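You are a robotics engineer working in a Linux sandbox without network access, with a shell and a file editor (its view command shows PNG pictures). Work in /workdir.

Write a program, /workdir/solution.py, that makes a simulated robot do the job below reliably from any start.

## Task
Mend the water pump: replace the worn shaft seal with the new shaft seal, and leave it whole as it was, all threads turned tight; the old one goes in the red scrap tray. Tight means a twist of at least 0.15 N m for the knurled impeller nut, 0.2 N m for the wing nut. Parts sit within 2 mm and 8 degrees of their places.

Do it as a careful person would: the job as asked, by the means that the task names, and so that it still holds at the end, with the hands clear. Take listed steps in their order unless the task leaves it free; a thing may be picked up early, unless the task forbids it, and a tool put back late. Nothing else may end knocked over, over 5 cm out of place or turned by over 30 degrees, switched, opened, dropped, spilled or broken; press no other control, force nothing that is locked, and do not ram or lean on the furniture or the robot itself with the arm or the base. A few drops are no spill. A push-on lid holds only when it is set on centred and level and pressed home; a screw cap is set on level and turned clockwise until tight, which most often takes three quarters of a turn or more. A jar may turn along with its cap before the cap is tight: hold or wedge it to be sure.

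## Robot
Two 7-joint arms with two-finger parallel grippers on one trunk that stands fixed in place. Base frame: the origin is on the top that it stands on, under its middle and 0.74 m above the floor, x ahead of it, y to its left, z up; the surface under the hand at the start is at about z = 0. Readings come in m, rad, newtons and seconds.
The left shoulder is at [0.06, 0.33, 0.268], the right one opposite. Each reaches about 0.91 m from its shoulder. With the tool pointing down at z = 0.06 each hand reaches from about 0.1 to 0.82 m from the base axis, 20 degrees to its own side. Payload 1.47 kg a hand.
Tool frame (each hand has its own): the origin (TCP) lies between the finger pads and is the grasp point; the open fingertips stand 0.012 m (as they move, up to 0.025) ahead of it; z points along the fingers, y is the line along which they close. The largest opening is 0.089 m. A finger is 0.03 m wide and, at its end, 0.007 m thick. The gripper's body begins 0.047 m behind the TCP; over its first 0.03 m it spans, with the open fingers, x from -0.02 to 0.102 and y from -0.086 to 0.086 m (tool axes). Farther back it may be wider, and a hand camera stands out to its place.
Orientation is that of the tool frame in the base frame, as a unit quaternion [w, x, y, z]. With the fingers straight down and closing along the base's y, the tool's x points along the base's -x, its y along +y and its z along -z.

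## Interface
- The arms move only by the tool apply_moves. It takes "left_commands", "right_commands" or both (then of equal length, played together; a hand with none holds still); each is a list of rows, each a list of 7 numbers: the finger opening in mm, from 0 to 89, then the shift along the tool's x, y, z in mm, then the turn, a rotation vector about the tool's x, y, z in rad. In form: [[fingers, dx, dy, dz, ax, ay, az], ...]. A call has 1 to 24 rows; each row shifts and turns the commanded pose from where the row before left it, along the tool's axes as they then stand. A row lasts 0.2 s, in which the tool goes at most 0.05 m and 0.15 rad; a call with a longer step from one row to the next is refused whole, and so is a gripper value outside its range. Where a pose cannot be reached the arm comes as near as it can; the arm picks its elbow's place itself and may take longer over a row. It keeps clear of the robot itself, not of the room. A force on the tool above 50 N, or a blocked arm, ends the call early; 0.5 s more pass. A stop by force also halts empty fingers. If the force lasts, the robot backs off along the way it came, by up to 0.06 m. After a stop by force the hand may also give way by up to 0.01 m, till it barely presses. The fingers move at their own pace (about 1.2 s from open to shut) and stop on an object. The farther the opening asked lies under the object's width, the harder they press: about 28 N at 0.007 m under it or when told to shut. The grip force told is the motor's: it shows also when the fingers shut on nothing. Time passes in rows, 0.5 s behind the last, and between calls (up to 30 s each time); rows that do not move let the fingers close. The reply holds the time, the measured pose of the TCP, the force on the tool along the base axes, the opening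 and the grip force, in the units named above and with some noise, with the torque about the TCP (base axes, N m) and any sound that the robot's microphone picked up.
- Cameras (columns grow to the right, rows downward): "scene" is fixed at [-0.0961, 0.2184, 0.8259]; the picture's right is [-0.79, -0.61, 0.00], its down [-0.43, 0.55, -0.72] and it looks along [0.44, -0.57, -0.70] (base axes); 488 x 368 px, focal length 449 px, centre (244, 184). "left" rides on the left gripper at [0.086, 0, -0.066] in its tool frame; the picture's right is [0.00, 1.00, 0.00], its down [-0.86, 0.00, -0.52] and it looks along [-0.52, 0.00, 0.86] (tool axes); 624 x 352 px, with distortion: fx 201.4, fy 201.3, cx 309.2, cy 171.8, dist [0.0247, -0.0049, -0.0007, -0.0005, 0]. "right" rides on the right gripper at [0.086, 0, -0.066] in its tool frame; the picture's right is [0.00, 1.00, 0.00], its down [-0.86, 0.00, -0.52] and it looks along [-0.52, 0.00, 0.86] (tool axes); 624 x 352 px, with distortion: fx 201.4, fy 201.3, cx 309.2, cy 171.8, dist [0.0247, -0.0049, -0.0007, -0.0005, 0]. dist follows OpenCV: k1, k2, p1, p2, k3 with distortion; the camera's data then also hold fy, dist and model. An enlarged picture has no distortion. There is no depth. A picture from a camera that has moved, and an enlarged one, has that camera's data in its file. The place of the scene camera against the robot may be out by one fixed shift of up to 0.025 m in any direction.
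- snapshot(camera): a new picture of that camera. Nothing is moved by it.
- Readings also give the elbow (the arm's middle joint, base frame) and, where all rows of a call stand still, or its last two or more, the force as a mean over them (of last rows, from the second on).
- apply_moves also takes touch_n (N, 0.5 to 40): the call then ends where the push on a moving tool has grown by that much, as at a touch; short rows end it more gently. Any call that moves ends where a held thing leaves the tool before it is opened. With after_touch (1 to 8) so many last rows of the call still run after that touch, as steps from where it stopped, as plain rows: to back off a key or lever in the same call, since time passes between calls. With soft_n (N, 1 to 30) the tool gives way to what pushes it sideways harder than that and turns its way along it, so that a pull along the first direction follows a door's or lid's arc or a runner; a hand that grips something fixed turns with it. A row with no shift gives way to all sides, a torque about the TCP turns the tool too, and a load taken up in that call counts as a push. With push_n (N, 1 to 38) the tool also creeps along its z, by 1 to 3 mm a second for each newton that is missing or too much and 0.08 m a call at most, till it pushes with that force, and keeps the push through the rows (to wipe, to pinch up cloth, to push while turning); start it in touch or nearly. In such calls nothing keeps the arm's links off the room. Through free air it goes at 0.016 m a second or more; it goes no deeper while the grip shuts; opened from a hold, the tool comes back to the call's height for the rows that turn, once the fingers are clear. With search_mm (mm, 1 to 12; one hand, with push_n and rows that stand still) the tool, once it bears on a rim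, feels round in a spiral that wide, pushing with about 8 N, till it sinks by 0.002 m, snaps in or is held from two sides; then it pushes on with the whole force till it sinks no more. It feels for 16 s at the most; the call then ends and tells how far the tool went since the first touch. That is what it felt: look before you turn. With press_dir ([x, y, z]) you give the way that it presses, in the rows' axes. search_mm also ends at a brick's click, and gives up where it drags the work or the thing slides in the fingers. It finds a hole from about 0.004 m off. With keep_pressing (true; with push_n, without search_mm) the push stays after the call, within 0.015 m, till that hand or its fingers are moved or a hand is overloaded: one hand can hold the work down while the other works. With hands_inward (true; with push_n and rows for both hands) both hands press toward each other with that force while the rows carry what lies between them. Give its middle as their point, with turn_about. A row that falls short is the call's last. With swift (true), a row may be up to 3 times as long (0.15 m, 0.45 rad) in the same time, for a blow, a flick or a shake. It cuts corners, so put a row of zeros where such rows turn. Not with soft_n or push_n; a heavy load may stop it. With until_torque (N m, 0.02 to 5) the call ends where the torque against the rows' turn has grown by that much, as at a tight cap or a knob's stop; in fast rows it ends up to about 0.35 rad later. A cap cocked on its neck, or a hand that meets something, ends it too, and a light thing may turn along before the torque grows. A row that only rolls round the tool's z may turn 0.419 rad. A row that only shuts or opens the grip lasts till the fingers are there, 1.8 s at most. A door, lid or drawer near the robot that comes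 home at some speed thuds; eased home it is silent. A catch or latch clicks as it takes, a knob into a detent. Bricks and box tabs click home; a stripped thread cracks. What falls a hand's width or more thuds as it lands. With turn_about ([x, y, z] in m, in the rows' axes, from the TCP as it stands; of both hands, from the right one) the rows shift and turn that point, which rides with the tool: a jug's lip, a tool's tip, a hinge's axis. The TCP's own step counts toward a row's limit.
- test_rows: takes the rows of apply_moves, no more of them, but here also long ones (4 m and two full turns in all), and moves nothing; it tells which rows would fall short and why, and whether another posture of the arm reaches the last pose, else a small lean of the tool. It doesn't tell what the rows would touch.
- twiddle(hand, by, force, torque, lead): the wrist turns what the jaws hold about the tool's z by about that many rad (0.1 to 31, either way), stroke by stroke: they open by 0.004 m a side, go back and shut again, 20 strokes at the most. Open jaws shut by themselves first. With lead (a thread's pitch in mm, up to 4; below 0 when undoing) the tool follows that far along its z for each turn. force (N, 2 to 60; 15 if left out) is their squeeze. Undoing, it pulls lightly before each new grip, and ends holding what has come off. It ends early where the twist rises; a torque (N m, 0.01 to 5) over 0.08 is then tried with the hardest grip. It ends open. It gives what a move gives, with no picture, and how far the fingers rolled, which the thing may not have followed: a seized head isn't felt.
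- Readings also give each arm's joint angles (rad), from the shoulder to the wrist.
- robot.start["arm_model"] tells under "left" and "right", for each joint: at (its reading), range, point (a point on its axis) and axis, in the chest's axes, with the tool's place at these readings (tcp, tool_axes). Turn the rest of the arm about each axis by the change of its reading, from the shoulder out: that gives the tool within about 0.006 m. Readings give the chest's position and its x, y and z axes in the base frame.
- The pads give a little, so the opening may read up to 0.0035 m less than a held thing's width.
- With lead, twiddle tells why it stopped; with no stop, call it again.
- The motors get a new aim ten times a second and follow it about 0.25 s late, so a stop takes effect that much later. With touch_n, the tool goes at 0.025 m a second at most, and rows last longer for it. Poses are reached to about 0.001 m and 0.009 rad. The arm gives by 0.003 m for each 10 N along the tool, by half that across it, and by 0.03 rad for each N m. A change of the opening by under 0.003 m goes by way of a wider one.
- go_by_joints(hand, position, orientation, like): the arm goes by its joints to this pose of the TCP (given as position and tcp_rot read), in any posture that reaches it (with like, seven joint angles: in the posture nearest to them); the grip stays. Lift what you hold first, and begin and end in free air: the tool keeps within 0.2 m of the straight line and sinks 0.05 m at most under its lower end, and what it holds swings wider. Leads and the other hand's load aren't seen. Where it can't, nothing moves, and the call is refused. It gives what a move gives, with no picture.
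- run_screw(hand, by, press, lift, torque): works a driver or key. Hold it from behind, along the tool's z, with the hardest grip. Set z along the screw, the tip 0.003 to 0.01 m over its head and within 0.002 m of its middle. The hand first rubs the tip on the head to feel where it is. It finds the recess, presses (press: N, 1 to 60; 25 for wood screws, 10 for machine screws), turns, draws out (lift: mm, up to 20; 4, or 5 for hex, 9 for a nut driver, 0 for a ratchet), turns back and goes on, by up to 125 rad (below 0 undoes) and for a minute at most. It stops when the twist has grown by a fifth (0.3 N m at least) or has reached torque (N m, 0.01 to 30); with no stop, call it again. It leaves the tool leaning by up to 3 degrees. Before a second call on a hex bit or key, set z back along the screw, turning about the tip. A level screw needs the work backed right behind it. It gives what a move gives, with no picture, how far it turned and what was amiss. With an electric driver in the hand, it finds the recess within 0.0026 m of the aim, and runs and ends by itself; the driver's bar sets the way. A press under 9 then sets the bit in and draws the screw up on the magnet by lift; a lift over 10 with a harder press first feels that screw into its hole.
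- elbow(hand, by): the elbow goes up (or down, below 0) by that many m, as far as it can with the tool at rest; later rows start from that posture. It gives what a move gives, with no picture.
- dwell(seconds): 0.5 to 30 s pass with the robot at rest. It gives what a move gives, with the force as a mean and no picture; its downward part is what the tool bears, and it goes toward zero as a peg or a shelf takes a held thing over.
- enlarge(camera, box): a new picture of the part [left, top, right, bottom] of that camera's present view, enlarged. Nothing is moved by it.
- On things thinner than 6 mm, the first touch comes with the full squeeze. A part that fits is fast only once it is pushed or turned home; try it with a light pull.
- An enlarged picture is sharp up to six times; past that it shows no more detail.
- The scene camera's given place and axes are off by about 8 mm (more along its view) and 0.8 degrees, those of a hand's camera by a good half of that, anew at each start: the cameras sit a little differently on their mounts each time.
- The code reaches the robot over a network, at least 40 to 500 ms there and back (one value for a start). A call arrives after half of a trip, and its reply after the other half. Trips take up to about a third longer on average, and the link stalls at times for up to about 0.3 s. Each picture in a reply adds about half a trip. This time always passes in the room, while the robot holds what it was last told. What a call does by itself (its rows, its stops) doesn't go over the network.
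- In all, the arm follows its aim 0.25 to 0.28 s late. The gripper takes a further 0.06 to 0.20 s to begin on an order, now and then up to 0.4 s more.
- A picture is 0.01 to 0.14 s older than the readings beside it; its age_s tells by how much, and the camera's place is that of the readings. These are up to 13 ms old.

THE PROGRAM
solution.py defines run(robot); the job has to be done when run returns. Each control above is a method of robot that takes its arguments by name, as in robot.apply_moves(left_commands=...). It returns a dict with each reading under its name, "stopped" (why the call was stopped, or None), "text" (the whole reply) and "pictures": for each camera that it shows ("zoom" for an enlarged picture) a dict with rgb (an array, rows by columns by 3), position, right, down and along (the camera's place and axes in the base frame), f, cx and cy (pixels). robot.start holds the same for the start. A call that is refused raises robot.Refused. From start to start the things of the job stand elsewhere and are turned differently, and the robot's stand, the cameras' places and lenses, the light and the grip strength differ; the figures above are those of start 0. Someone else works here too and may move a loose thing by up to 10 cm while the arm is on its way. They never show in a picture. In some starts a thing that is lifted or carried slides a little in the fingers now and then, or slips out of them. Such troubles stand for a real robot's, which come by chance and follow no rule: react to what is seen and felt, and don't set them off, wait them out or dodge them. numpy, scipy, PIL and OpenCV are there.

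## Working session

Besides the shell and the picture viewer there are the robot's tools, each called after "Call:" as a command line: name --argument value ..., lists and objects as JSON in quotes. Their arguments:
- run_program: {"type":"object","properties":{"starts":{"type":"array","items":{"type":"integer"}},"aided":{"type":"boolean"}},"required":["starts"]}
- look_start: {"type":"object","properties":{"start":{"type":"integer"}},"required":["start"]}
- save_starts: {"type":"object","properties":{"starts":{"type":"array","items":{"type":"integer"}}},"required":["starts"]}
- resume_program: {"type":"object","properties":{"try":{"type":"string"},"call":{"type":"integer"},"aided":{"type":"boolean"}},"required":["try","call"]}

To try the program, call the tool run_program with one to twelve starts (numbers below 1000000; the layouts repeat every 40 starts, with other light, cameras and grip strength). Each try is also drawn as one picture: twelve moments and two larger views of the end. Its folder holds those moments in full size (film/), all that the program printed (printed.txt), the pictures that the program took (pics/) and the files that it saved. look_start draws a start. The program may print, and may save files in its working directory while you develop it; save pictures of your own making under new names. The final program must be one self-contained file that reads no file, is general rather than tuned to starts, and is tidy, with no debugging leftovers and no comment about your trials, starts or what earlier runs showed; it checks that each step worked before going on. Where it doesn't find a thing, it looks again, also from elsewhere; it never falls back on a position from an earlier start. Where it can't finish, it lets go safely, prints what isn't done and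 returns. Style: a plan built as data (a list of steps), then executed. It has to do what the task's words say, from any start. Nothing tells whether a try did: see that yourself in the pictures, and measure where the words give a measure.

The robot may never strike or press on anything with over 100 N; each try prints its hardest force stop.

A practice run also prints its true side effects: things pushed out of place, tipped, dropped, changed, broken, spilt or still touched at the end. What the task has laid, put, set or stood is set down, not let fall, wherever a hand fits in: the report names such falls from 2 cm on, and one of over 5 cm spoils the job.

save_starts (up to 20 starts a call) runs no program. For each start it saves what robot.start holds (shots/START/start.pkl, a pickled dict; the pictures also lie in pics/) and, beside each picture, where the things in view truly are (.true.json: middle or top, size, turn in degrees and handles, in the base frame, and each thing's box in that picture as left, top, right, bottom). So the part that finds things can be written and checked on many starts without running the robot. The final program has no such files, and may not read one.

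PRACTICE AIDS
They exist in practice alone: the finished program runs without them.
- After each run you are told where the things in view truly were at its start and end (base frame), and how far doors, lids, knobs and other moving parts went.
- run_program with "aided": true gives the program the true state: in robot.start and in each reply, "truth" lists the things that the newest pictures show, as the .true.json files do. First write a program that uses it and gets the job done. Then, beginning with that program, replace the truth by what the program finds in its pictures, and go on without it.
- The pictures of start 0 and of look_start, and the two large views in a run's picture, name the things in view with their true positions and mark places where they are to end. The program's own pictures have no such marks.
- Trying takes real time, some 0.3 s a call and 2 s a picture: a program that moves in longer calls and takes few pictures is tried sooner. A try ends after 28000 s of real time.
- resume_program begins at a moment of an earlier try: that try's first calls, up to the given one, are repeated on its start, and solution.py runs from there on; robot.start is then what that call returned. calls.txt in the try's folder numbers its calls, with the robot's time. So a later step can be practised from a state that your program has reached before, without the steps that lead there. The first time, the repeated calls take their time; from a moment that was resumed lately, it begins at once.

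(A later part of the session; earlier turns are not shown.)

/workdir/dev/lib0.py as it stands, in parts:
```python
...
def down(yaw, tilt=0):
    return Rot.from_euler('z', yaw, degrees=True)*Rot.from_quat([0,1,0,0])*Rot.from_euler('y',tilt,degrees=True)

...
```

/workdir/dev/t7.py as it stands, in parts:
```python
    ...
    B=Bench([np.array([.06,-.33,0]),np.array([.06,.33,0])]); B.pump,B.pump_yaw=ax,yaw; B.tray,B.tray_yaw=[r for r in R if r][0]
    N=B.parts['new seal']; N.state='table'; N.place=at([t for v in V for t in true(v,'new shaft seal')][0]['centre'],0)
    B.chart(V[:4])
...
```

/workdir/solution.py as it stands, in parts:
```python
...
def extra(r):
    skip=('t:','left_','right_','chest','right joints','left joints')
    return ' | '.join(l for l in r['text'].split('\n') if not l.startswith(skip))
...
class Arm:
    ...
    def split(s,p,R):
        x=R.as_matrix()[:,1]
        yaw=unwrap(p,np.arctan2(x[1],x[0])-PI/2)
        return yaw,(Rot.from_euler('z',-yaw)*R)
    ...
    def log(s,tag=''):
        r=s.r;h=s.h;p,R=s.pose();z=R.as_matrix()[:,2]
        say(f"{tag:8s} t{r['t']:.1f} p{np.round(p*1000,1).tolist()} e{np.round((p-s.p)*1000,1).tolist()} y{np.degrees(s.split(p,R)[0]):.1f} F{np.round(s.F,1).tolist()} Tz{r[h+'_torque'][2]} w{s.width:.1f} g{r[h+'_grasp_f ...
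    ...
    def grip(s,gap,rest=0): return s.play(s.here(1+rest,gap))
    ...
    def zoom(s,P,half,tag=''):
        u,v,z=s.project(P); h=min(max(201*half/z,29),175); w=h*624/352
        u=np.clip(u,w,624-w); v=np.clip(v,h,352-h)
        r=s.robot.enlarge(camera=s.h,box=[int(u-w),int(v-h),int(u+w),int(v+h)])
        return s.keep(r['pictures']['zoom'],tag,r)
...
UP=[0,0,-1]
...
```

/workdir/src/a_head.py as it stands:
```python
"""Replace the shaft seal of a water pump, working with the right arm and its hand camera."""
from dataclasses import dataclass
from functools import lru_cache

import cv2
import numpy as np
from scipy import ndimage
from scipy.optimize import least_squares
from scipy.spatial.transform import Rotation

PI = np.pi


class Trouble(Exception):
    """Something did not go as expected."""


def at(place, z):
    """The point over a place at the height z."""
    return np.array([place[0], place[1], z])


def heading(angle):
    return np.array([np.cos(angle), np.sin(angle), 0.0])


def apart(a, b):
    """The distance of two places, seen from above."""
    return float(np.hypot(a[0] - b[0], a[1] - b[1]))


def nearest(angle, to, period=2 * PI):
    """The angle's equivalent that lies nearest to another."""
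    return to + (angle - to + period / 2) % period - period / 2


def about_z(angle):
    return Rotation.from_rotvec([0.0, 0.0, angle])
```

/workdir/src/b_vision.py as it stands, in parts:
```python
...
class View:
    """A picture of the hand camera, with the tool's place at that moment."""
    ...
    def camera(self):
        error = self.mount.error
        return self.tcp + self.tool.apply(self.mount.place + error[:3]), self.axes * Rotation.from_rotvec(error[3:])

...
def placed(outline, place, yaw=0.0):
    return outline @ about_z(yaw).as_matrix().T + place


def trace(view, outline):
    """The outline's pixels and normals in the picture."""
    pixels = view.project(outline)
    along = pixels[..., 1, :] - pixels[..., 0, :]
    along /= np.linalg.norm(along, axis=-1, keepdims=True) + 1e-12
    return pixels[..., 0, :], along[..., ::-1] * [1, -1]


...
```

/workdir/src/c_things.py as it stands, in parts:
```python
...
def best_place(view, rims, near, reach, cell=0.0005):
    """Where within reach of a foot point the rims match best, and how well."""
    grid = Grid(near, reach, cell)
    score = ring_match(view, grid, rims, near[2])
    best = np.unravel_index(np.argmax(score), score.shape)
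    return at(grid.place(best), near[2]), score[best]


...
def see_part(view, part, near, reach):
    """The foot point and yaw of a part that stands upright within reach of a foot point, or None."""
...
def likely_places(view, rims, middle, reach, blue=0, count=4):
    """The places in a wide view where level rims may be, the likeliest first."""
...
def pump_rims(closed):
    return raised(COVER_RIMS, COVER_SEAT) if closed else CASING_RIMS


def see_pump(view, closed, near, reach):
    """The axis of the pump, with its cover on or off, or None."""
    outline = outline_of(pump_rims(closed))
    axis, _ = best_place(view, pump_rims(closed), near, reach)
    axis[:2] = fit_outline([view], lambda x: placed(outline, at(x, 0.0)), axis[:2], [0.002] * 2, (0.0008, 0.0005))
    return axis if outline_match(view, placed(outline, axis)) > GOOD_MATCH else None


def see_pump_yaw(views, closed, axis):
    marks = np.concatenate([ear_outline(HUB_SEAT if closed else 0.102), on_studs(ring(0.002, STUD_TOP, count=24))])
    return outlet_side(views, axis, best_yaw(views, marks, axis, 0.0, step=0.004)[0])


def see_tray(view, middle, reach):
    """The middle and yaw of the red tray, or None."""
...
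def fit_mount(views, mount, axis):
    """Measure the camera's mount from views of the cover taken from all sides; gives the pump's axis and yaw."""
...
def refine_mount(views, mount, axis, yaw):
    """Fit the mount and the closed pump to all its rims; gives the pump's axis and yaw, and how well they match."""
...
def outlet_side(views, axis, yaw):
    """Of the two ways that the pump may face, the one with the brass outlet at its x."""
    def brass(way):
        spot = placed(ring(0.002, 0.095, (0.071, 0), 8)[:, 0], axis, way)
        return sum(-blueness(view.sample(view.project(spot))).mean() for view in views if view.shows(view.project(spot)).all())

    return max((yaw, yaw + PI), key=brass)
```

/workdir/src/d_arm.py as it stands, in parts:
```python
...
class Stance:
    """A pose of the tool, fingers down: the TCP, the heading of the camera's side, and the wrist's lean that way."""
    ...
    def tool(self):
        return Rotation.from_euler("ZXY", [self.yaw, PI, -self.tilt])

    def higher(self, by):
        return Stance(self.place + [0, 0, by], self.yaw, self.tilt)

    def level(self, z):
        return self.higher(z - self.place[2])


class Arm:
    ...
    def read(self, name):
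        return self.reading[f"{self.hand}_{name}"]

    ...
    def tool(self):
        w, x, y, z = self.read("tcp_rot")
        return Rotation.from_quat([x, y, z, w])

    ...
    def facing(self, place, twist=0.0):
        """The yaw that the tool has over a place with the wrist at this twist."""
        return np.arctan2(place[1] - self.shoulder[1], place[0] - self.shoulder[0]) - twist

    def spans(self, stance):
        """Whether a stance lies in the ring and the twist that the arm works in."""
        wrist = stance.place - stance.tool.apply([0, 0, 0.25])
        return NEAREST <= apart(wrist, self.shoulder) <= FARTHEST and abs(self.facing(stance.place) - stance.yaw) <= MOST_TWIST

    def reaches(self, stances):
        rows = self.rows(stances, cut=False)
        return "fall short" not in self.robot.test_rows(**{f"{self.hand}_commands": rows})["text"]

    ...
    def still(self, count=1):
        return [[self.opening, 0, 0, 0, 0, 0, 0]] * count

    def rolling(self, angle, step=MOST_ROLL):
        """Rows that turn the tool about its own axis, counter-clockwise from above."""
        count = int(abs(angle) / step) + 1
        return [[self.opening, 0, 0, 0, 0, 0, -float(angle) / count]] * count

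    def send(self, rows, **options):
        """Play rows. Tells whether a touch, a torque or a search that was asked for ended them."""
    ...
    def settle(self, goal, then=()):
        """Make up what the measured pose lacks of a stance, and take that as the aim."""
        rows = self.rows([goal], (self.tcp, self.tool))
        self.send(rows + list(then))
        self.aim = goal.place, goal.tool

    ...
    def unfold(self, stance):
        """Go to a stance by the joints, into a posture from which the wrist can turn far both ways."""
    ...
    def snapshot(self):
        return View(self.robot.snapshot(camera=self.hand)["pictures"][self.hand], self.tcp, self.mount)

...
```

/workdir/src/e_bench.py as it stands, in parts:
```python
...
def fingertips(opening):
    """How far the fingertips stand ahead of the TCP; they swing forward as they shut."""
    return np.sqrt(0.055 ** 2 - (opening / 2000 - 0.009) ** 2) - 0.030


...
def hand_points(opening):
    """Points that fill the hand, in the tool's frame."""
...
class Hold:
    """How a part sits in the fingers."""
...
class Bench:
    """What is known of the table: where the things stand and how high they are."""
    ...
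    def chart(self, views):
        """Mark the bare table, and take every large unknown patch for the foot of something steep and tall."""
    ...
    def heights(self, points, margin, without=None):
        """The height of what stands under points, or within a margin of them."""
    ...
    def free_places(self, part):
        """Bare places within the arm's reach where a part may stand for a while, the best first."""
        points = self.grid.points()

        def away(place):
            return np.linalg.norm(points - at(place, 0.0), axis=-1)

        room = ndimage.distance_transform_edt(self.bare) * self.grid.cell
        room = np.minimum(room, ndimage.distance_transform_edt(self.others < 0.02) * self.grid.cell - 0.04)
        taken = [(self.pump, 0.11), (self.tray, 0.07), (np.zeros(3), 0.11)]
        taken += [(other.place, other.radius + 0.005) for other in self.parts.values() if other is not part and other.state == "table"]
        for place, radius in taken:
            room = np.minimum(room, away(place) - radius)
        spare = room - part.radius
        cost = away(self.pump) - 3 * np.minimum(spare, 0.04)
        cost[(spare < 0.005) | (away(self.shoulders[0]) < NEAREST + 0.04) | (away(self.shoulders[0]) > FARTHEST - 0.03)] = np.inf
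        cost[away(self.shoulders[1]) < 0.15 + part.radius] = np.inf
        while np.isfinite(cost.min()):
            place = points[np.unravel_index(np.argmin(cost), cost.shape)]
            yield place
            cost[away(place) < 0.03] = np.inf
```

View /tmp/m.png

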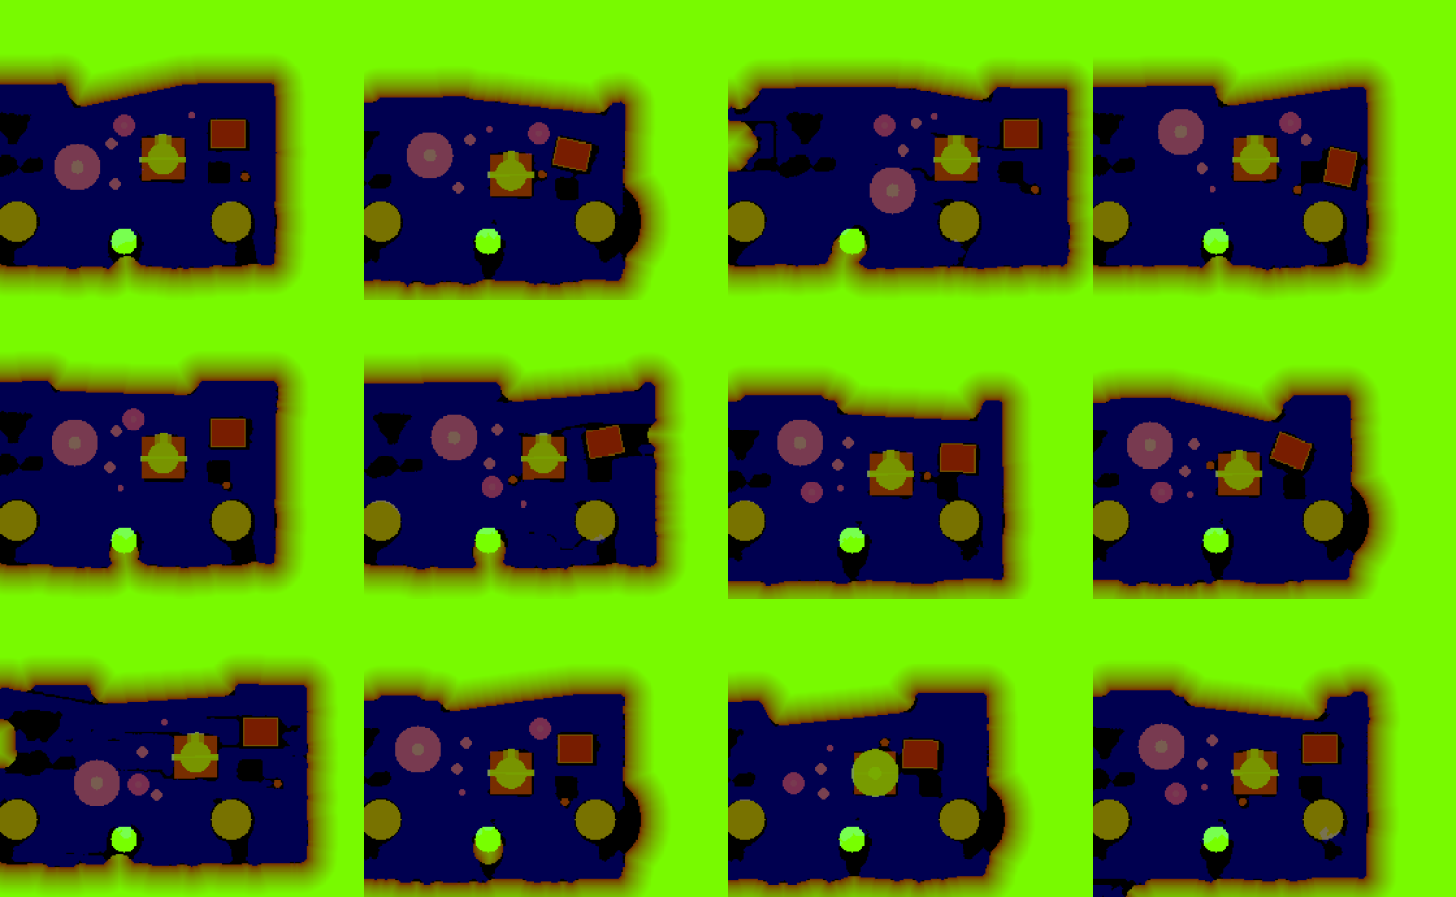

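```bash
cd /workdir && python3 - <<'E'
p='src/e_bench.py'; s=open(p).read()
old=s[s.index("        room = ndimage.distance_transform_edt(self.bare)"):s.index("        while np.isfinite")]
new='''        cover, (own, other_arm) = self.parts["cover"], self.shoulders
        taken = [(self.pump, 0.11), (self.tray, 0.07), (np.zeros(3), 0.07), (other_arm, 0.1)]
        taken += [(other.place, other.radius + 0.005) for other in self.parts.values() if other is not part and other.state == "table"]
        if self.closed and part is not cover:
            taken += [(place, cover.radius + 0.005) for place in islice(self.free_places(cover), 1)]
        spare = np.min([ndimage.distance_transform_edt(self.bare) * self.grid.cell,
                        *[away(place) - radius for place, radius in taken]], 0) - part.radius
        from_tall = np.minimum(ndimage.distance_transform_edt(self.others < 0.02) * self.grid.cell, away((0, 0)) - 0.04)
        cost = away(self.pump) - 3 * np.minimum(spare, 0.045) - 2 * np.minimum(from_tall, 0.12)
        cost[(spare < 0.005) | (away(own) < NEAREST + 0.04) | (away(own) > FARTHEST - 0.03)] = np.inf
'''
s=s.replace(old,new)
open(p,'w').write(s)
s=open('src/a_head.py').read().replace("from functools import lru_cache\n","from functools import lru_cache\nfrom itertools import islice\n"); open('src/a_head.py','w').write(s)
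E
cat > src/f_job.py <<'E'


# ---------------------------------------------------------------- the job

WIDE_HEIGHT, HOVER = 0.33, 0.045
TWISTS = np.arange(-2.25, 2.3, 0.25)
TILTS = np.radians([0, 7, 13, 18, 24])


class Job:
    """The skills that the plan is made of. Each goes on from the state that the parts are in."""

    def __init__(self, robot):
        self.arm, self.spare_arm = Arm(robot, "right"), Arm(robot, "left")
        self.bench = Bench([self.arm.shoulder, self.spare_arm.shoulder])
        self.hold = None

    # -------- getting about

    def tool_points(self):
        if self.hold is None:
            return hand_points(self.arm.opening)
        return np.concatenate([hand_points(self.hold.part.width), self.hold.points()])

    def route(self, goal):
        """The stances to go through: straight there if that is clear, else up, across and down."""
        start, points = self.arm.stance, self.tool_points()
        way = [start, *self.arm.way(start, goal, 0.02)]
        lacking = self.bench.lacking(way, points, 0.02)
        if lacking.max() <= 0:
            return [goal]
        height = max(stance.place[2] + max(lack, 0.0) for stance, lack in zip(way, lacking))
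        return [stance.level(height) for stance in (start, goal) if height > stance.place[2] + 0.002] + [goal]

    def travel(self, goal):
        *corners, goal = self.route(goal)
        for corner in corners:
            self.arm.go(corner, rest=0)
            self.check_hold()
        self.arm.go(goal, step=0.035)
        self.check_hold()

    def best_stance(self, options, points, without=None):
        """Of (stance, cost) options the one that is in reach and leaves most room for its cost, or None."""
        options = [(stance, cost) for stance, cost in options if self.arm.spans(stance)]
        if not options:
            return None
        room = self.bench.room([stance for stance, _ in options], points, without)
        ranked = sorted((cost - 250 * free, index) for index, ((_, cost), free) in enumerate(zip(options, room)) if free > 0)
        for _, index in ranked[:12]:
            stance = options[index][0]
            corners = [self.arm.stance, *self.route(stance.higher(HOVER)), stance]
            ways = [self.arm.way(a, b) for a, b in zip(corners, corners[1:])]
            if self.arm.reaches([step for way in ways for step in way[::-(len(way) // 4 + 1)][::-1]]):
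                return stance
        return None

    def overlook(self, point, height, ahead=0.0, twist=0.0):
        """Stand over a point, or so that it lies some way toward the camera."""
        for turn in sorted(TWISTS, key=lambda turn: abs(turn - twist)):
            place = at(point, height) - ahead * heading(self.arm.facing(point, turn))
            stance = Stance(place, self.arm.facing(place, turn))
            if self.arm.spans(stance):
                break
        else:
            radius = np.clip(apart(point, self.arm.shoulder), NEAREST + 0.01, FARTHEST)
            stance = Stance(at(self.arm.shoulder + radius * heading(self.arm.facing(point)), height), self.arm.facing(point, twist))
        self.travel(stance.higher(max(self.bench.lacking([stance], self.tool_points(), 0.015)[0], 0.0)))

    # -------- finding things

    def make_room(self):
        """Take the left arm out of the way and bring the right one over the table."""
        spare = self.spare_arm
        aside = spare.shoulder + [0.26, 0.15, 0.42]
        if apart(spare.tcp, aside) > 0.02:
            spare.send(spare.rows([Stance(place, spare.stance.yaw) for place in (at(spare.tcp, aside[2]), aside)]))
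        self.arm.unfold(Stance(self.arm.shoulder + [0.24, 0.18, WIDE_HEIGHT + 0.02], 0.0))

    def wide_views(self, place, shifts=((0.12, 0.22), (-0.04, 0.15), (0.12, -0.2))):
        """Views of the whole table from high up, from several sides of a place."""
        for shift in shifts:
            point = at(place[:2] + shift, 0.0)
            self.overlook(point, WIDE_HEIGHT, twist=self.arm.facing(point))
            yield self.arm.snapshot()

    def near_views(self, place, z):
        """Enlarged views of the surroundings of a place, from several sides, each with its middle."""
        for twist in (0.0, 1.5, -1.5):
            self.overlook(place, 0.27, 0.02, twist)
            yield self.arm.zoom(at(place, z), 0.13), place
        for angle in np.arange(6) * PI / 3:
            middle = place + 0.2 * heading(angle)
            if self.bench.others[self.bench.grid.index(middle)] < 0.2:
                self.overlook(middle, WIDE_HEIGHT, 0.02)
                yield self.arm.zoom(at(middle, z), 0.13), middle

    def find_pump(self):
        """Find the closed pump, and measure on it how the camera sits on the hand."""
        middle = at(self.arm.tcp, 0.0)
        self.arm.send(self.arm.still())
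        for view in chain([self.arm.snapshot()], self.wide_views(middle)):
            for place in likely_places(view, pump_rims(True), middle, 0.35, blue=1, count=1):
                if self.measure_pump(place):
                    return
        raise Trouble("the pump is not to be seen")

    def measure_pump(self, axis):
        arm, views = self.arm, []
        arm.opening = 60
        for height, twist in ((0.26, -1.8), (0.18, -1.8), (0.18, 0.0), (0.18, 1.8), (0.26, 1.8)):
            self.overlook(axis, height, twist=twist)
            views.append(arm.zoom(at(axis, 0.12), 0.06))
            if len(views) == 1:
                axis, match = best_place(views[0], pump_rims(True), axis, 0.03, 0.0012)
                if match < 0.25:
                    return False
        axis, yaw = fit_mount(views, arm.mount, axis)
        for side in (1, -1):
            stud = placed(np.array([0, side * STUD_SPAN, STUD_TOP]), axis, yaw)
            self.overlook(stud, 0.18, twist=0.6 * side)
            views.append(arm.zoom(stud, 0.03))
        axis, yaw, matches = refine_mount(views, arm.mount, axis, yaw)
        if min(matches[:5]) < 0.3:
            arm.mount.error = np.zeros(6)
            return False
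        self.bench.pump, self.bench.pump_yaw = axis, outlet_side(views[:5], axis, yaw)
        return True

    def survey(self):
        """Find the tray and the new seal, and see where the table is free."""
        bench, seal, views = self.bench, self.bench.parts["new seal"], []
        for view in self.wide_views(bench.pump, ((0.12, -0.2), (0.08, -0.02), (-0.04, 0.15), (0.12, 0.22))):
            views.append(view)
            if bench.tray is None:
                bench.tray, bench.tray_yaw = see_tray(view, bench.pump, 0.45) or (None, 0.0)
            if seal.state == "lost":
                self.pick_out(seal, view, bench.pump, 0.4)
        if bench.tray is None:
            raise Trouble("the red tray is not to be seen")
        bench.chart(views)
        if seal.state == "lost":
            seal.place = bench.pump
            self.search(seal)

    def pick_out(self, part, view, middle, reach):
        """Look closer at the likely places of a part on the table, until one of them shows it."""
        others = [other for other in self.bench.parts.values() if other is not part and other.state in ("table", "tray")]
        for place in likely_places(view, part.rims, middle, reach, part.blue):
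            if all(apart(place, other.place) > 0.015 for other in others) and self.spot(part, place, 0.006):
                part.state = "table"
                return True
        return False

    def spot(self, part, near, reach):
        """Look closely for a part near a foot point, and note where it stands."""
        found = see_part(self.arm.zoom(near + [0, 0, part.height / 2], min(part.radius, 0.045) + reach + 0.006), part, near, reach)
        if found:
            part.place, part.yaw = found
        return bool(found)

    def search(self, part):
        """Find a part that is not where it was."""
        part.state = "lost"
        for view, middle in self.near_views(at(part.place, 0.0), part.height):
            if self.pick_out(part, view, middle, 0.13):
                return
        raise Trouble(f"the {part.name} is not to be seen")

    def check_pump(self):
        """See from where the hand is that the pump stands where it stood, or else find it anew."""
        bench = self.bench
        axis = see_pump(self.arm.zoom(at(bench.pump, 0.11), 0.06), bench.closed, bench.pump, 0.008)
        if axis is not None and apart(axis, bench.pump) < 0.002:
            return True
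        for view, middle in self.near_views(bench.pump, 0.1):
            for place in likely_places(view, pump_rims(bench.closed), middle, 0.13, count=1):
                views, axes = [], []
                for twist in (-1.2, 1.2):
                    self.overlook(place, 0.2, 0.05 if self.hold else 0.0, twist)
                    views.append(self.arm.zoom(at(place, 0.11), 0.075))
                    axes.append(see_pump(views[-1], bench.closed, place, 0.012))
                if all(axis is not None for axis in axes) and apart(*axes) < 0.002:
                    bench.pump = np.mean(axes, 0)
                    bench.pump_yaw = see_pump_yaw(views, bench.closed, bench.pump)
                    return False
        raise Trouble("the pump is not to be seen")

    def check_tray(self):
        """Go over the tray, wherever it stands now."""
        bench = self.bench
        self.overlook(bench.tray, 0.2, 0.03)
        found = see_tray(self.arm.zoom(at(bench.tray, 0.02), 0.1), bench.tray, 0.15)
        views = self.near_views(bench.tray, 0.02)
        while found is None:
            view, middle = next(views, (None, None))
            if view is None:
                raise Trouble("the red tray is not to be seen")
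            found = see_tray(self.arm.snapshot(), middle, 0.25)
        moved = apart(found[0], bench.tray) > 0.015
        bench.tray, bench.tray_yaw = found
        if moved:
            self.check_tray()

    # -------- taking hold and letting go

    def check_hold(self):
        if self.hold and self.arm.gap < self.hold.part.width / 2:
            raise Trouble(f"the {self.hold.part.name} has left the fingers")

    def close_on(self, part, stance):
        """Come down over a part and shut the fingers on it."""
        arm = self.arm
        arm.go(stance.higher(0.02), step=0.03)
        arm.settle(stance.higher(0.02))
        if arm.go(stance, step=0.005, rest=0, touch_n=6) and arm.tcp[2] > stance.place[2] + 0.002:
            raise Trouble(f"the fingers met something over the {part.name}")
        self.shut(part, stance)
        foot = arm.tool.inv().apply(part.place - arm.tcp) * [1, 0, 1]
        self.hold = Hold(part, foot, part.yaw - stance.yaw, stance.tilt)

    def shut(self, part, stance):
        self.arm.opening, opening = 0, self.arm.opening
        rows = self.arm.still()
        self.arm.opening = opening
        self.arm.settle(stance, rows)
        self.arm.opening = 0
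        if abs(self.arm.gap - part.width) > 0.1 * part.width + 1.5:
            raise Trouble(f"the fingers did not get the {part.name}")

    def let_go(self, state, foot):
        """Open the fingers and rise clear of the part that they held."""
        part, stance = self.hold.part, self.arm.stance
        part.state, part.place, part.yaw = state, foot, stance.yaw + self.hold.turn
        self.hold = None
        self.arm.grip(part.opening)
        self.arm.go(stance.higher(HOVER), step=0.02)

    def grip_options(self, part):
        """The ways to take a part that stands on the table, each with its cost."""
        ahead = self.arm.facing(part.place)
        yaws = [nearest(part.yaw, ahead, PI) + turn for turn in (0, PI, -PI)] if part.flat else ahead - TWISTS
        tips = fingertips(part.width)
        for yaw, tilt, shift in product(yaws, TILTS, (0.0, 0.005)):
            stance = Stance(part.place, yaw, tilt)
            over = part.grip - tips + 0.015 * np.sin(tilt)
            stance.place = part.place + heading(yaw) * shift + [0, 0, over] - stance.tool.apply([0, 0, tips])
            yield stance, 0.3 * abs(ahead - yaw) + 5 * tilt + 60 * shift + 1.2 * (tilt > 0 or shift > 0)

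    def pick_up(self, part):
        """Take a part from the table, where it stands when the hand gets there."""
        self.arm.opening = part.opening
        for _ in range(4):
            if part.state == "lost":
                self.search(part)
            stance = self.best_stance(self.grip_options(part), hand_points(part.opening), part)
            if stance is None:
                raise Trouble(f"there is no room to take the {part.name}")
            self.travel(stance.higher(HOVER))
            place, yaw = part.place, part.yaw
            if not self.spot(part, place, 0.008):
                part.state = "lost"
            elif apart(place, part.place) < 0.003 and abs(part.yaw - yaw) < 0.15:
                turn = part.yaw - yaw if part.flat else 0.0
                self.close_on(part, Stance(stance.place + part.place - place, stance.yaw + turn, stance.tilt))
                part.state = "hand"
                self.arm.go(self.arm.stance.higher(HOVER), step=0.02)
                return self.check_hold()
        raise Trouble(f"the {part.name} does not stay where it is seen")

    def lower(self, stance, state):
        """Bring the held part down until it stands, and let it go."""
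        arm, hold = self.arm, self.hold
        self.travel(stance.higher(0.02))
        arm.settle(stance.higher(0.02))
        arm.go(stance.higher(0.008), step=0.005, rest=0, touch_n=3) or arm.go(stance.higher(-0.008), step=0.002, rest=0, touch_n=2.5)
        self.check_hold()
        floor = TRAY_FLOOR if state == "tray" else 0.0
        self.let_go(state, at(arm.tcp + arm.tool.apply(hold.foot), floor))

    def park(self):
        """Stand the held part on a free place of the table."""
        hold, part = self.hold, self.hold.part
        points = np.concatenate([hand_points(part.opening), hold.points()])
        for place in islice(self.bench.free_places(part), 8):
            options = [(hold.stance(place, self.arm.facing(place, twist)), 0.4 * abs(twist)) for twist in TWISTS]
            stance = self.best_stance(options, points)
            if stance:
                self.lower(stance, "table")
                if not self.spot(part, part.place, 0.01):
                    self.search(part)
                return
        raise Trouble(f"there is no free place for the {part.name}")

    # -------- on the pump

    def grip_on_pump(self, part, twist):
        """Shut the fingers on a part that sits on the pump, with the wrist at or near a twist."""
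        arm, bench = self.arm, self.bench
        arm.opening = part.opening
        for _ in range(3):
            seat = bench.seat(part)
            self.travel(Stance(at(seat, max(part.seat + part.grip + 0.032, 0.16)), arm.facing(seat, twist)))
            if self.spot(part, seat, 0.005) and apart(part.place, seat) < 0.002:
                break
            self.overlook(bench.pump, 0.2)
            if self.check_pump() and self.spot(part, seat, 0.005):
                break
        else:
            raise Trouble(f"the {part.name} is not to be seen on the pump")
        part.place = seat
        if part.flat:
            twist = nearest(arm.facing(seat) - part.yaw, np.sign(twist) * (MOST_TWIST - PI / 2), PI)
        else:
            part.yaw = bench.pump_yaw
        self.close_on(part, Stance(seat + [0, 0, part.grip], arm.facing(seat, twist)))

    def regrip(self, nut, turn):
        """Open the fingers, turn the wrist back, and take the nut again."""
        arm, hold, self.hold = self.arm, self.hold, None
        arm.opening = nut.opening
        arm.send(arm.still() + (arm.rolling(turn) if turn else []))
        self.shut(nut, Stance(self.bench.seat(nut) + [0, 0, nut.grip], arm.stance.yaw))
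        self.hold = Hold(nut, np.array([0, 0, nut.grip]), hold.turn, 0.0)

    def turn(self, nut, angle, step=MOST_ROLL, **options):
        """Turn the gripped nut, counter-clockwise for a positive angle, and keep count."""
        before = self.arm.stance.yaw
        stopped = self.arm.send(self.arm.rolling(angle, step), **options)
        nut.turns = np.clip(nut.turns + (self.arm.stance.yaw - before) / (2 * PI), 0.0, THREAD / PITCH)
        self.check_hold()
        return stopped

    def comes_off(self, pull, rows):
        """Pull lightly at the gripped nut, and tell whether it comes along."""
        before = self.arm.tcp[2]
        self.arm.send(self.arm.still(rows), push_n=pull, press_dir=UP)
        self.check_hold()
        return self.arm.tcp[2] > before + 0.004

    def unscrew(self, nut):
        arm = self.arm
        self.grip_on_pump(nut, nut.stroke / 2)
        for _ in range(int(2.5 * THREAD / PITCH * 2 * PI / nut.stroke)):
            before = arm.tcp[2]
            self.turn(nut, arm.twist + nut.stroke / 2, push_n=3, press_dir=UP)
            if arm.tcp[2] > before + 0.006 or (nut.turns > THREAD / PITCH - 0.4 and self.comes_off(4, 3)):
                return
            self.regrip(nut, -nut.stroke)
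        raise Trouble(f"the {nut.name} does not come off")

    def lift_off(self, part):
        """Take a part off the pump, straight up."""
        if part.stroke:
            self.unscrew(part)
        else:
            self.grip_on_pump(part, self.arm.facing(self.bench.pump) - nearest(self.bench.pump_yaw, self.arm.facing(self.bench.pump), PI))
        clear = self.arm.stance.level(max((STUD_TOP if part.stud or part.radius > STUD_SPAN else SHAFT_TOP) + 0.008 + part.grip, self.arm.tcp[2]))
        if self.arm.go(clear, step=0.005, touch_n=14):
            raise Trouble(f"the {part.name} sticks")
        part.state = "hand"
        self.check_hold()

    def insert(self, part):
        """Lower the held part over its shaft or studs, feel for them if need be, and press it home."""
        arm, bench, hold = self.arm, self.bench, self.hold
        part.turns = THREAD / PITCH if part.stroke else 0.0

        def stance():
            seat = bench.seat(part)
            yaw = arm.facing(seat, -part.stroke / 2) if part.stroke else nearest(bench.pump_yaw - hold.turn, arm.facing(seat))
            return hold.stance(seat, yaw if abs(arm.facing(seat) - yaw) < 2.0 else nearest(yaw, arm.facing(seat), PI), 0.0)

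        for _ in range(3):
            self.overlook(bench.pump, 0.2, 0.05, arm.facing(bench.pump) - stance().yaw)
            if self.check_pump():
                break
        seated, top = stance(), STUD_TOP if part.stud or part.radius > STUD_SPAN else SHAFT_TOP
        over = seated.higher(top + 0.005 - bench.seat(part)[2])
        self.travel(over.higher(0.012))
        arm.settle(over.higher(0.012))
        arm.go(over, step=0.005, rest=0, touch_n=3) or arm.settle(over) or arm.go(seated.higher(-0.004), step=0.004, rest=0, touch_n=3)
        self.check_hold()
        push = 5 if part.stroke else 12
        if arm.tcp[2] > seated.place[2] + 0.0012:
            arm.send(arm.still(8), push_n=push, search_mm=4)
        if not part.stroke:
            arm.send(arm.still(6), push_n=push)
        self.check_hold()
        if arm.tcp[2] > seated.place[2] + 0.002:
            raise Trouble(f"the {part.name} does not go on")
        hold.foot = arm.tool.inv().apply(bench.seat(part) - arm.tcp)

    def start_thread(self, nut):
        """Give a nut its first turn about its own axis, and feel that the thread has taken."""
        arm, seat = self.arm, self.bench.seat(nut)
        start = arm.stance.yaw
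        for half in np.array_split(np.linspace(start, start - nut.stroke, int(nut.stroke / 0.13))[1:], 2):
            arm.send(arm.rows([self.hold.stance(seat, yaw, 0.0).level(arm.aim[0][2]) for yaw in half]), push_n=4)
        if self.comes_off(3, 3):
            raise Trouble(f"the {nut.name} has not caught its thread")
        nut.state, nut.turns = "pump", nut.turns - nut.stroke / (2 * PI)

    def screw_down(self, nut):
        """Run a nut down its thread and tighten it."""
        arm = self.arm
        for _ in range(int(3 * THREAD / PITCH * 2 * PI / nut.stroke)):
            if nut.stroke / 2 - arm.twist < 0.3:
                self.regrip(nut, nut.stroke)
            left, free = nut.stroke / 2 - arm.twist, (nut.turns - 0.15) * 2 * PI
            if free > 0.3:
                stopped = self.turn(nut, -min(left, free), push_n=3, until_torque=0.14)
            else:
                stopped = self.turn(nut, -min(left, 2.5), 0.11, push_n=3, until_torque=0.12)
            if stopped:
                self.regrip(nut, (PI if nut.flat else 2.0) if arm.twist > 0.9 else 0.0)
                if self.turn(nut, -0.9, 0.04, until_torque=nut.torque):
                    self.turn(nut, -nut.nip, 0.04, until_torque=0.15)
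                    nut.turns = 0.0
                    return
        raise Trouble(f"the {nut.name} does not get tight")

    # -------- the steps of the plan

    def take_off(self, part):
        if part.state == "pump":
            self.lift_off(part)
        if part.state == "hand":
            self.park()
        if part.state == "lost":
            self.search(part)

    def scrap(self, part):
        arm, bench = self.arm, self.bench
        if part.state == "pump":
            self.lift_off(part)
        if part.state in ("table", "lost"):
            self.pick_up(part)
        if part.state == "hand":
            self.check_tray()
            spots = [(placed(np.array([x, y, TRAY_FLOOR]), bench.tray, bench.tray_yaw), np.hypot(x, y))
                     for x in (0.0, 0.012, -0.012) for y in (0.0, 0.012, -0.012, 0.02, -0.02)]
            yaws = [nearest(bench.tray_yaw, arm.facing(bench.tray), PI / 2) + turn for turn in np.arange(-2, 3) * PI / 4]
            options = [(self.hold.stance(spot + [0, 0, rise], yaw), 30 * off + 0.3 * abs(arm.facing(spot) - yaw) + 300 * rise)
                       for (spot, off), yaw, rise in product(spots, yaws, (0.0, 0.008))]
            stance = self.best_stance(options, np.concatenate([hand_points(part.opening), self.hold.points()]))
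            if stance is None:
                raise Trouble("there is no room for the hand in the tray")
            self.lower(stance, "tray")
        if not self.spot(part, part.place, 0.012):
            raise Trouble(f"the {part.name} is not to be seen in the tray")

    def put_on(self, part):
        for _ in range(3):
            if part.state in ("table", "lost"):
                self.pick_up(part)
            if part.state == "hand" and (abs(self.hold.tilt) > 0.04 or abs(self.hold.foot[0]) > 0.003):
                self.park()
        if part.state == "hand":
            self.insert(part)
            if part.stroke:
                self.start_thread(part)
        elif part.stroke:
            self.grip_on_pump(part, -part.stroke / 2)
        if part.stroke:
            self.screw_down(part)
        if self.hold:
            self.let_go("pump", self.bench.seat(part))
        seat = self.bench.seat(part)
        if not self.spot(part, seat, 0.005) or apart(part.place, seat) > 0.0015:
            raise Trouble(f"the {part.name} is not seen to sit in its place")

    def stand_back(self):
        self.overlook(self.bench.pump + [0.0, -0.1, 0.0], WIDE_HEIGHT)

    def recover(self):
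        """After trouble: leave the hand empty and in free air, and note what became of its part."""
        arm, hold = self.arm, self.hold
        if hold and arm.gap < hold.part.width / 2:
            self.hold = None
            if hold.part.state == "hand":
                hold.part.state, hold.part.place = "lost", at(arm.tcp, 0.0)
        if self.hold and hold.part.state == "hand":
            arm.go(arm.stance.higher(HOVER), step=0.01)
            self.park()
        else:
            self.hold = None
            arm.grip(min(max(arm.opening, arm.gap + 10), 89))
            if arm.tcp[2] < 0.25:
                arm.go(arm.stance.higher(HOVER), step=0.02)
E
cat > src/g_plan.py <<'E'


# ---------------------------------------------------------------- the plan

PLAN = [
    ("make room for the right arm", Job.make_room, None),
    ("find the pump", Job.find_pump, None),
    ("find the tray and the new seal", Job.survey, None),
    ("take off the first wing nut", Job.take_off, "first wing nut"),
    ("take off the second wing nut", Job.take_off, "second wing nut"),
    ("take off the cover", Job.take_off, "cover"),
    ("take off the knurled nut", Job.take_off, "knurled nut"),
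    ("take off the impeller", Job.take_off, "impeller"),
    ("put the worn seal in the red tray", Job.scrap, "worn seal"),
    ("fit the new seal", Job.put_on, "new seal"),
    ("fit the impeller", Job.put_on, "impeller"),
    ("screw the knurled nut on tight", Job.put_on, "knurled nut"),
    ("fit the cover", Job.put_on, "cover"),
    ("screw the first wing nut on tight", Job.put_on, "first wing nut"),
    ("screw the second wing nut on tight", Job.put_on, "second wing nut"),
    ("take the hand clear", Job.stand_back, None),
]
ATTEMPTS = 4


def carry_out(job, skill, part, troubles):
    """Do one step, with a new attempt after each trouble. Tells whether it is done."""
    for attempt in range(ATTEMPTS + 1):
        try:
            if attempt:
                job.recover()
            if attempt < ATTEMPTS:
                skill(job, *([job.bench.parts[part]] if part else []))
                return True
        except troubles as trouble:
            print(f"Trouble: {trouble}.")
    return False


def run(robot):
    job = Job(robot)
    for number, (_, skill, part) in enumerate(PLAN):
        if not carry_out(job, skill, part, (Trouble, robot.Refused)):
            print("Not done: " + "; ".join(words for words, _, _ in PLAN[number:]) + ".")
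            return
    print("The new seal is in, the pump is closed and tight, and the worn seal lies in the red tray.")
E
sed -i 's/^from itertools import islice$/from itertools import chain, islice, product/' src/a_head.py
cat > dev/trace.py <<'E'


# ======== dev tracer (never in the final file)
import time as _time, pickle as _pickle, traceback as _tb, functools as _ft
_LOG=open('log.txt','w',buffering=1); _D=[0]; _T=[0.0]; _TRUTH=[None]; _N=[0]; _JOB=[None]; _VIEWS=[]
def _say(*a): print('%6.1f'%_T[0],' '*_D[0],*a,file=_LOG)
def _f(x):
    if isinstance(x,Part): return x.name
    if isinstance(x,Stance): return 'S(%s y%.0f t%.0f)'%(_f(x.place),np.degrees(x.yaw),np.degrees(x.tilt))
    if isinstance(x,np.ndarray): return str(np.round(x*1000,1).tolist()) if x.size<=6 else 'arr'
    if isinstance(x,(float,np.floating)): return '%.3f'%x
    if isinstance(x,(tuple,list)): return '('+','.join(_f(y) for y in x[:7])+')'
    if isinstance(x,(str,int,bool,np.bool_)) or x is None: return str(x)
    return type(x).__name__
_NAMES={'first wing nut':'wing nut','second wing nut':'wing nut','cover':'pump cover','knurled nut':'knurled','impeller':'brass impeller','worn seal':'worn','new seal':'new shaft'}
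def _true(part,near):
    c=[t for t in _TRUTH[0] or [] if _NAMES[part.name] in t['name'] and 'foot_top_z' in t]
    if not c: return ''
    t=min(c,key=lambda t:apart(t['centre'],near))
    return 'TRUE %s foot %.0f yaw %s tilt %s'%(_f(np.array(t['centre'])),t['foot_top_z'][0]*1000,t['yaw'],t.get('tilt'))
def _wrap(cls,name,quiet=False):
    fn=getattr(cls,name)
    @_ft.wraps(fn)
    def w(self,*a,**k):
        if not quiet: _say('>',name,*map(_f,a))
        _D[0]+=1
        try: r=fn(self,*a,**k)
        except Trouble as e:
            if not getattr(e,'said',0): _say('!! TROUBLE',e); e.said=1
            raise
        finally: _D[0]-=1
        if name=='spot': _say('< spot',a[0].name,'near',_f(a[1]),r,_f(a[0].place),'yaw %.1f'%np.degrees(a[0].yaw),_true(a[0],a[1]),'pic',len(_VIEWS)-1)
        elif name=='measure_pump': _say('< measure',r,_f(self.bench.pump),'%.2f'%np.degrees(self.bench.pump_yaw),_f(self.arm.mount.error))
        elif name=='survey': _say('< tray',_f(self.bench.tray),'%.0f'%np.degrees(self.bench.tray_yaw)); cv2.imwrite('map.png',np.stack([self.bench.bare*80.,np.sqrt(np.minimum(self.bench.heights(self.bench.grid.points(),0.),.3)/.3)*255,0*self.bench.others],-1)[::-1,::-1])
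        elif name=='close_on': _say('< hold',_f(self.hold.foot),'gap %.1f'%self.arm.gap)
        elif name=='turn': _say('< turn',_f(a[1]),r,'turns %.2f'%a[0].turns)
        elif r is not None: _say('<',name,_f(r))
        return r
    setattr(cls,name,w)
for _n,_v in list(vars(Job).items()):
    if callable(_v) and not _n.startswith('_') and _n not in ('tool_points','route','check_hold','wide_views','near_views','grip_options','shut'):
        _wrap(Job,_n,_n in('spot','turn','best_stance','regrip'))
_vinit=View.__init__
def _vi(self,picture,tcp,mount):
    _vinit(self,picture,tcp,mount)
    if picture is _LASTPIC[0]:
        _pickle.dump(dict(pic=picture,tcp=tcp,error=mount.error,place=mount.place,axes=mount.axes.as_quat(),truth=_TRUTH[0],t=_T[0]),open('v%03d.pkl'%len(_VIEWS),'wb')); _VIEWS.append(1)
View.__init__=_vi; _LASTPIC=[None]
class _Proxy:
    def __init__(s,r): s._r=r; s.start=r.start; s.Refused=r.Refused
    def __getattr__(s,name):
        fn=getattr(s._r,name)
        def call(**k):
            t0=_time.time()
            try: r=fn(**k)
            except Exception as e: _say('REFUSED',name,e); raise
            if name!='test_rows': _N[0]+=1
            if r.get('pictures'):
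                _TRUTH[0]=r.get('truth'); _LASTPIC[0]=list(r['pictures'].values())[-1]
            if 'right_position' in r and name!='test_rows':
                _T[0]=r['t']; rows=k.get('right_commands',[])
                w,x,y,z=r['right_tcp_rot']; m=Rotation.from_quat([x,y,z,w]).as_matrix()
                ex=' | '.join(l for l in r['text'].split('\n') if not l.startswith(('t:','left','right_','chest','right joints')))
                ex=ex.replace('the commanded pose is now the measured one','').replace('(right hand)','').split('; the commanded pose now')[0]
                _say('  #%d'%_N[0],name[:5],len(rows),' '.join('%s=%s'%(a[:5],b) for a,b in k.items() if a in('touch_n','push_n','until_torque','search_mm')),'p',_f(np.array(r['right_position'])),'y%.0f l%.1f'%(np.degrees(np.arctan2(m[0,1],-m[1,1])),np.degrees(np.arccos(min(1,-m[2,2])))),'F',r['right_force'],'T',r['right_torque'][2],'w%.1f g%.0f'%(r['right_finger_gap']*1000,r['right_grasp_force']),'J3 %.1f J7 %.1f'%(r['right_joint angles'][2],r['right_joint angles'][6]),ex[:200])
            elif name=='test_rows' and 'fall short' in r['text']: _say('  test',r['text'][:200].replace('\n',' '))
            return r
        return call
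_run=run
def run(robot):
    try: (globals().get('dev_run') or _run)(_Proxy(robot))
    except Exception: _say(_tb.format_exc()); raise
    _say('END')
E
cat > build.sh <<'E'
#!/bin/bash
# build.sh -> final file; build.sh dev [extra.py] -> with tracer
cd /workdir; cat src/[a-z]_*.py > solution.py
if [ "$1" = dev ]; then cat dev/trace.py $2 >> solution.py; fi
python3 -m pyflakes solution.py 2>/dev/null; python3 -c "import ast;ast.parse(open('solution.py').read())"; wc -l solution.py
E
chmod +x build.sh; ./build.sh dev; python3 dev/t7.py | grep "no place"
```

```text
1397 solution.py
```

Call:
run_program --starts '[3,15]' --aided true

```text
start 3: the program ran to its end; ended at 654 s after 340 calls; force stops 0; side effects: none; picture: runs/020_start3/film.png
truly, at the start (base frame, m): new shaft seal middle [0.263, -0.172, 0.006], turned -42.0 degrees; brass impeller middle [0.203, -0.07, 0.096], turned -90.0 degrees; pump cover middle [0.203, -0.07, 0.116], turned -90.0 degrees; knurled impeller nut middle [0.203, -0.07, 0.11], turned -90.0 degrees; wing nut middle [0.203, -0.008, 0.12], turned -90.0 degrees; wing nut middle [0.203, -0.132, 0.12], turned -90.0 degrees; red scrap tray top [0.278, -0.27, 0.004], turned -90.0 degrees; creased slot liner middle [0.287, -0.492, 0.039], turned -90.0 degrees; creased slot liner middle [0.287, -0.548, 0.039], turned -90.0 degrees; creased slot liner middle [0.241, -0.492, 0.039], turned -90.0 degrees; creased slot liner middle [0.241, -0.548, 0.039], turned -90.0 degrees; creased slot liner middle [0.195, -0.492, 0.039], turned -90.0 degrees; creased slot liner middle [0.195, -0.548, 0.039], turned -90.0 degrees; liner rack middle [0.218, -0.52, 0.015], turned -90.0 degrees; leaflet middle [0.506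, -0.012, 0.133], turned -110.0 degrees; water pump body middle [0.208, -0.07, 0.06], turned -90.0 degrees
truly, at the end (base frame, m): new shaft seal middle [0.202, -0.071, 0.082], turned 137.0 degrees; brass impeller middle [0.202, -0.071, 0.096], turned -90.0 degrees; pump cover middle [0.145, 0.14, 0.02], turned -10.0 degrees; knurled impeller nut middle [0.202, -0.071, 0.115], turned 107.0 degrees; wing nut middle [0.306, 0.057, 0.01], turned -162.0 degrees; wing nut middle [0.251, 0.063, 0.01], turned -5.0 degrees; worn shaft seal middle [0.28, -0.271, 0.01], turned -89.0 degrees; red scrap tray top [0.278, -0.27, 0.004], turned -90.0 degrees; water pump body middle [0.207, -0.071, 0.06], turned -90.0 degrees; seal card middle [0.163, -0.24, 0.002], turned -90.0 degrees; scrap tray middle [0.278, -0.27, 0.016], turned -90.0 degrees; leaflet middle [0.506, -0.012, 0.133], turned -110.0 degrees; three-eared end shield middle [0.297, 0.385, 0.014], turned -90.0 degrees; small wound stator middle [0.183, 0.415, 0.019], turned -90.0 degrees; ventilator frame middle [0.243, 0.57, 0.033], turned -90.0 degrees; leaflet middle [0.577, 0.57, 0.133], turned -90.0 degrees
Trouble: the impeller is not seen to sit in its place.
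Trouble: a pose is out of reach.
Trouble: stopped in row 5 (right hand): the held thing left the tool; the commanded pose is now the measured one.
Trouble: there is no room to take the knurled nut.
Trouble: there is no room to take the knurled nut.
Not done: screw the knurled nut on tight; fit the cover; screw the first wing nut on tight; screw the second wing nut on tight; take the hand clear.

start 15: the program ran to its end; ended at 289 s after 151 calls; force stops 0; side effects: none; picture: runs/020_start15/film.png
truly, at the start (base frame, m): new shaft seal middle [0.17, -0.315, 0.006], turned 81.0 degrees; brass impeller middle [0.253, -0.12, 0.096], turned -90.0 degrees; pump cover middle [0.253, -0.12, 0.116], turned -90.0 degrees; knurled impeller nut middle [0.253, -0.12, 0.11], turned -90.0 degrees; wing nut middle [0.253, -0.058, 0.12], turned -90.0 degrees; wing nut middle [0.253, -0.182, 0.12], turned -90.0 degrees; red scrap tray top [0.328, -0.32, 0.004], turned -90.0 degrees; creased slot liner middle [0.337, -0.542, 0.039], turned -90.0 degrees; creased slot liner middle [0.291, -0.542, 0.039], turned -90.0 degrees; creased slot liner middle [0.245, -0.542, 0.039], turned -90.0 degrees; creased slot liner middle [0.337, -0.598, 0.039], turned -90.0 degrees; creased slot liner middle [0.291, -0.598, 0.039], turned -90.0 degrees; creased slot liner middle [0.199, -0.542, 0.039], turned -90.0 degrees; scrap tray middle [0.328, -0.32, 0.016], turned -90.0 degrees; creased slot liner middle [0.245, -0.598, 0.039], turned -90.0 degrees; water pump body middle [0.258, -0.12, 0.06], turned -90.0 degrees
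truly, at the end (base frame, m): new shaft seal middle [0.17, -0.315, 0.006], turned 81.0 degrees; brass impeller middle [0.254, -0.12, 0.096], turned -91.0 degrees; pump cover middle [0.254, -0.12, 0.116], turned -91.0 degrees; knurled impeller nut middle [0.254, -0.12, 0.11], turned -91.0 degrees; wing nut middle [0.167, 0.027, 0.01], turned -147.0 degrees; wing nut middle [0.253, -0.182, 0.12], turned -91.0 degrees; red scrap tray top [0.328, -0.32, 0.004], turned -90.0 degrees; water pump body middle [0.258, -0.12, 0.06], turned -91.0 degrees; seal card middle [0.213, -0.29, 0.002], turned -90.0 degrees; scrap tray middle [0.328, -0.32, 0.016], turned -90.0 degrees; leaflet middle [0.551, 0.0, 0.133], turned -91.0 degrees; ventilator frame middle [0.293, 0.52, 0.033], turned -90.0 degrees; small wound stator middle [0.233, 0.365, 0.019], turned -90.0 degrees; three-eared end shield middle [0.347, 0.335, 0.014], turned -90.0 degrees
Trouble: the second wing nut is not to be seen on the pump.
Trouble: the second wing nut is not to be seen on the pump.
Trouble: the second wing nut is not to be seen on the pump.
Trouble: the second wing nut is not to be seen on the pump.
Not done: take off the second wing nut; take off the cover; take off the knurled nut; take off the impeller; put the worn seal in the red tray; fit the new seal; fit the impeller; screw the knurled nut on tight; fit the cover; screw the first wing nut on tight; screw the second wing nut on tight; take the hand clear.
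```

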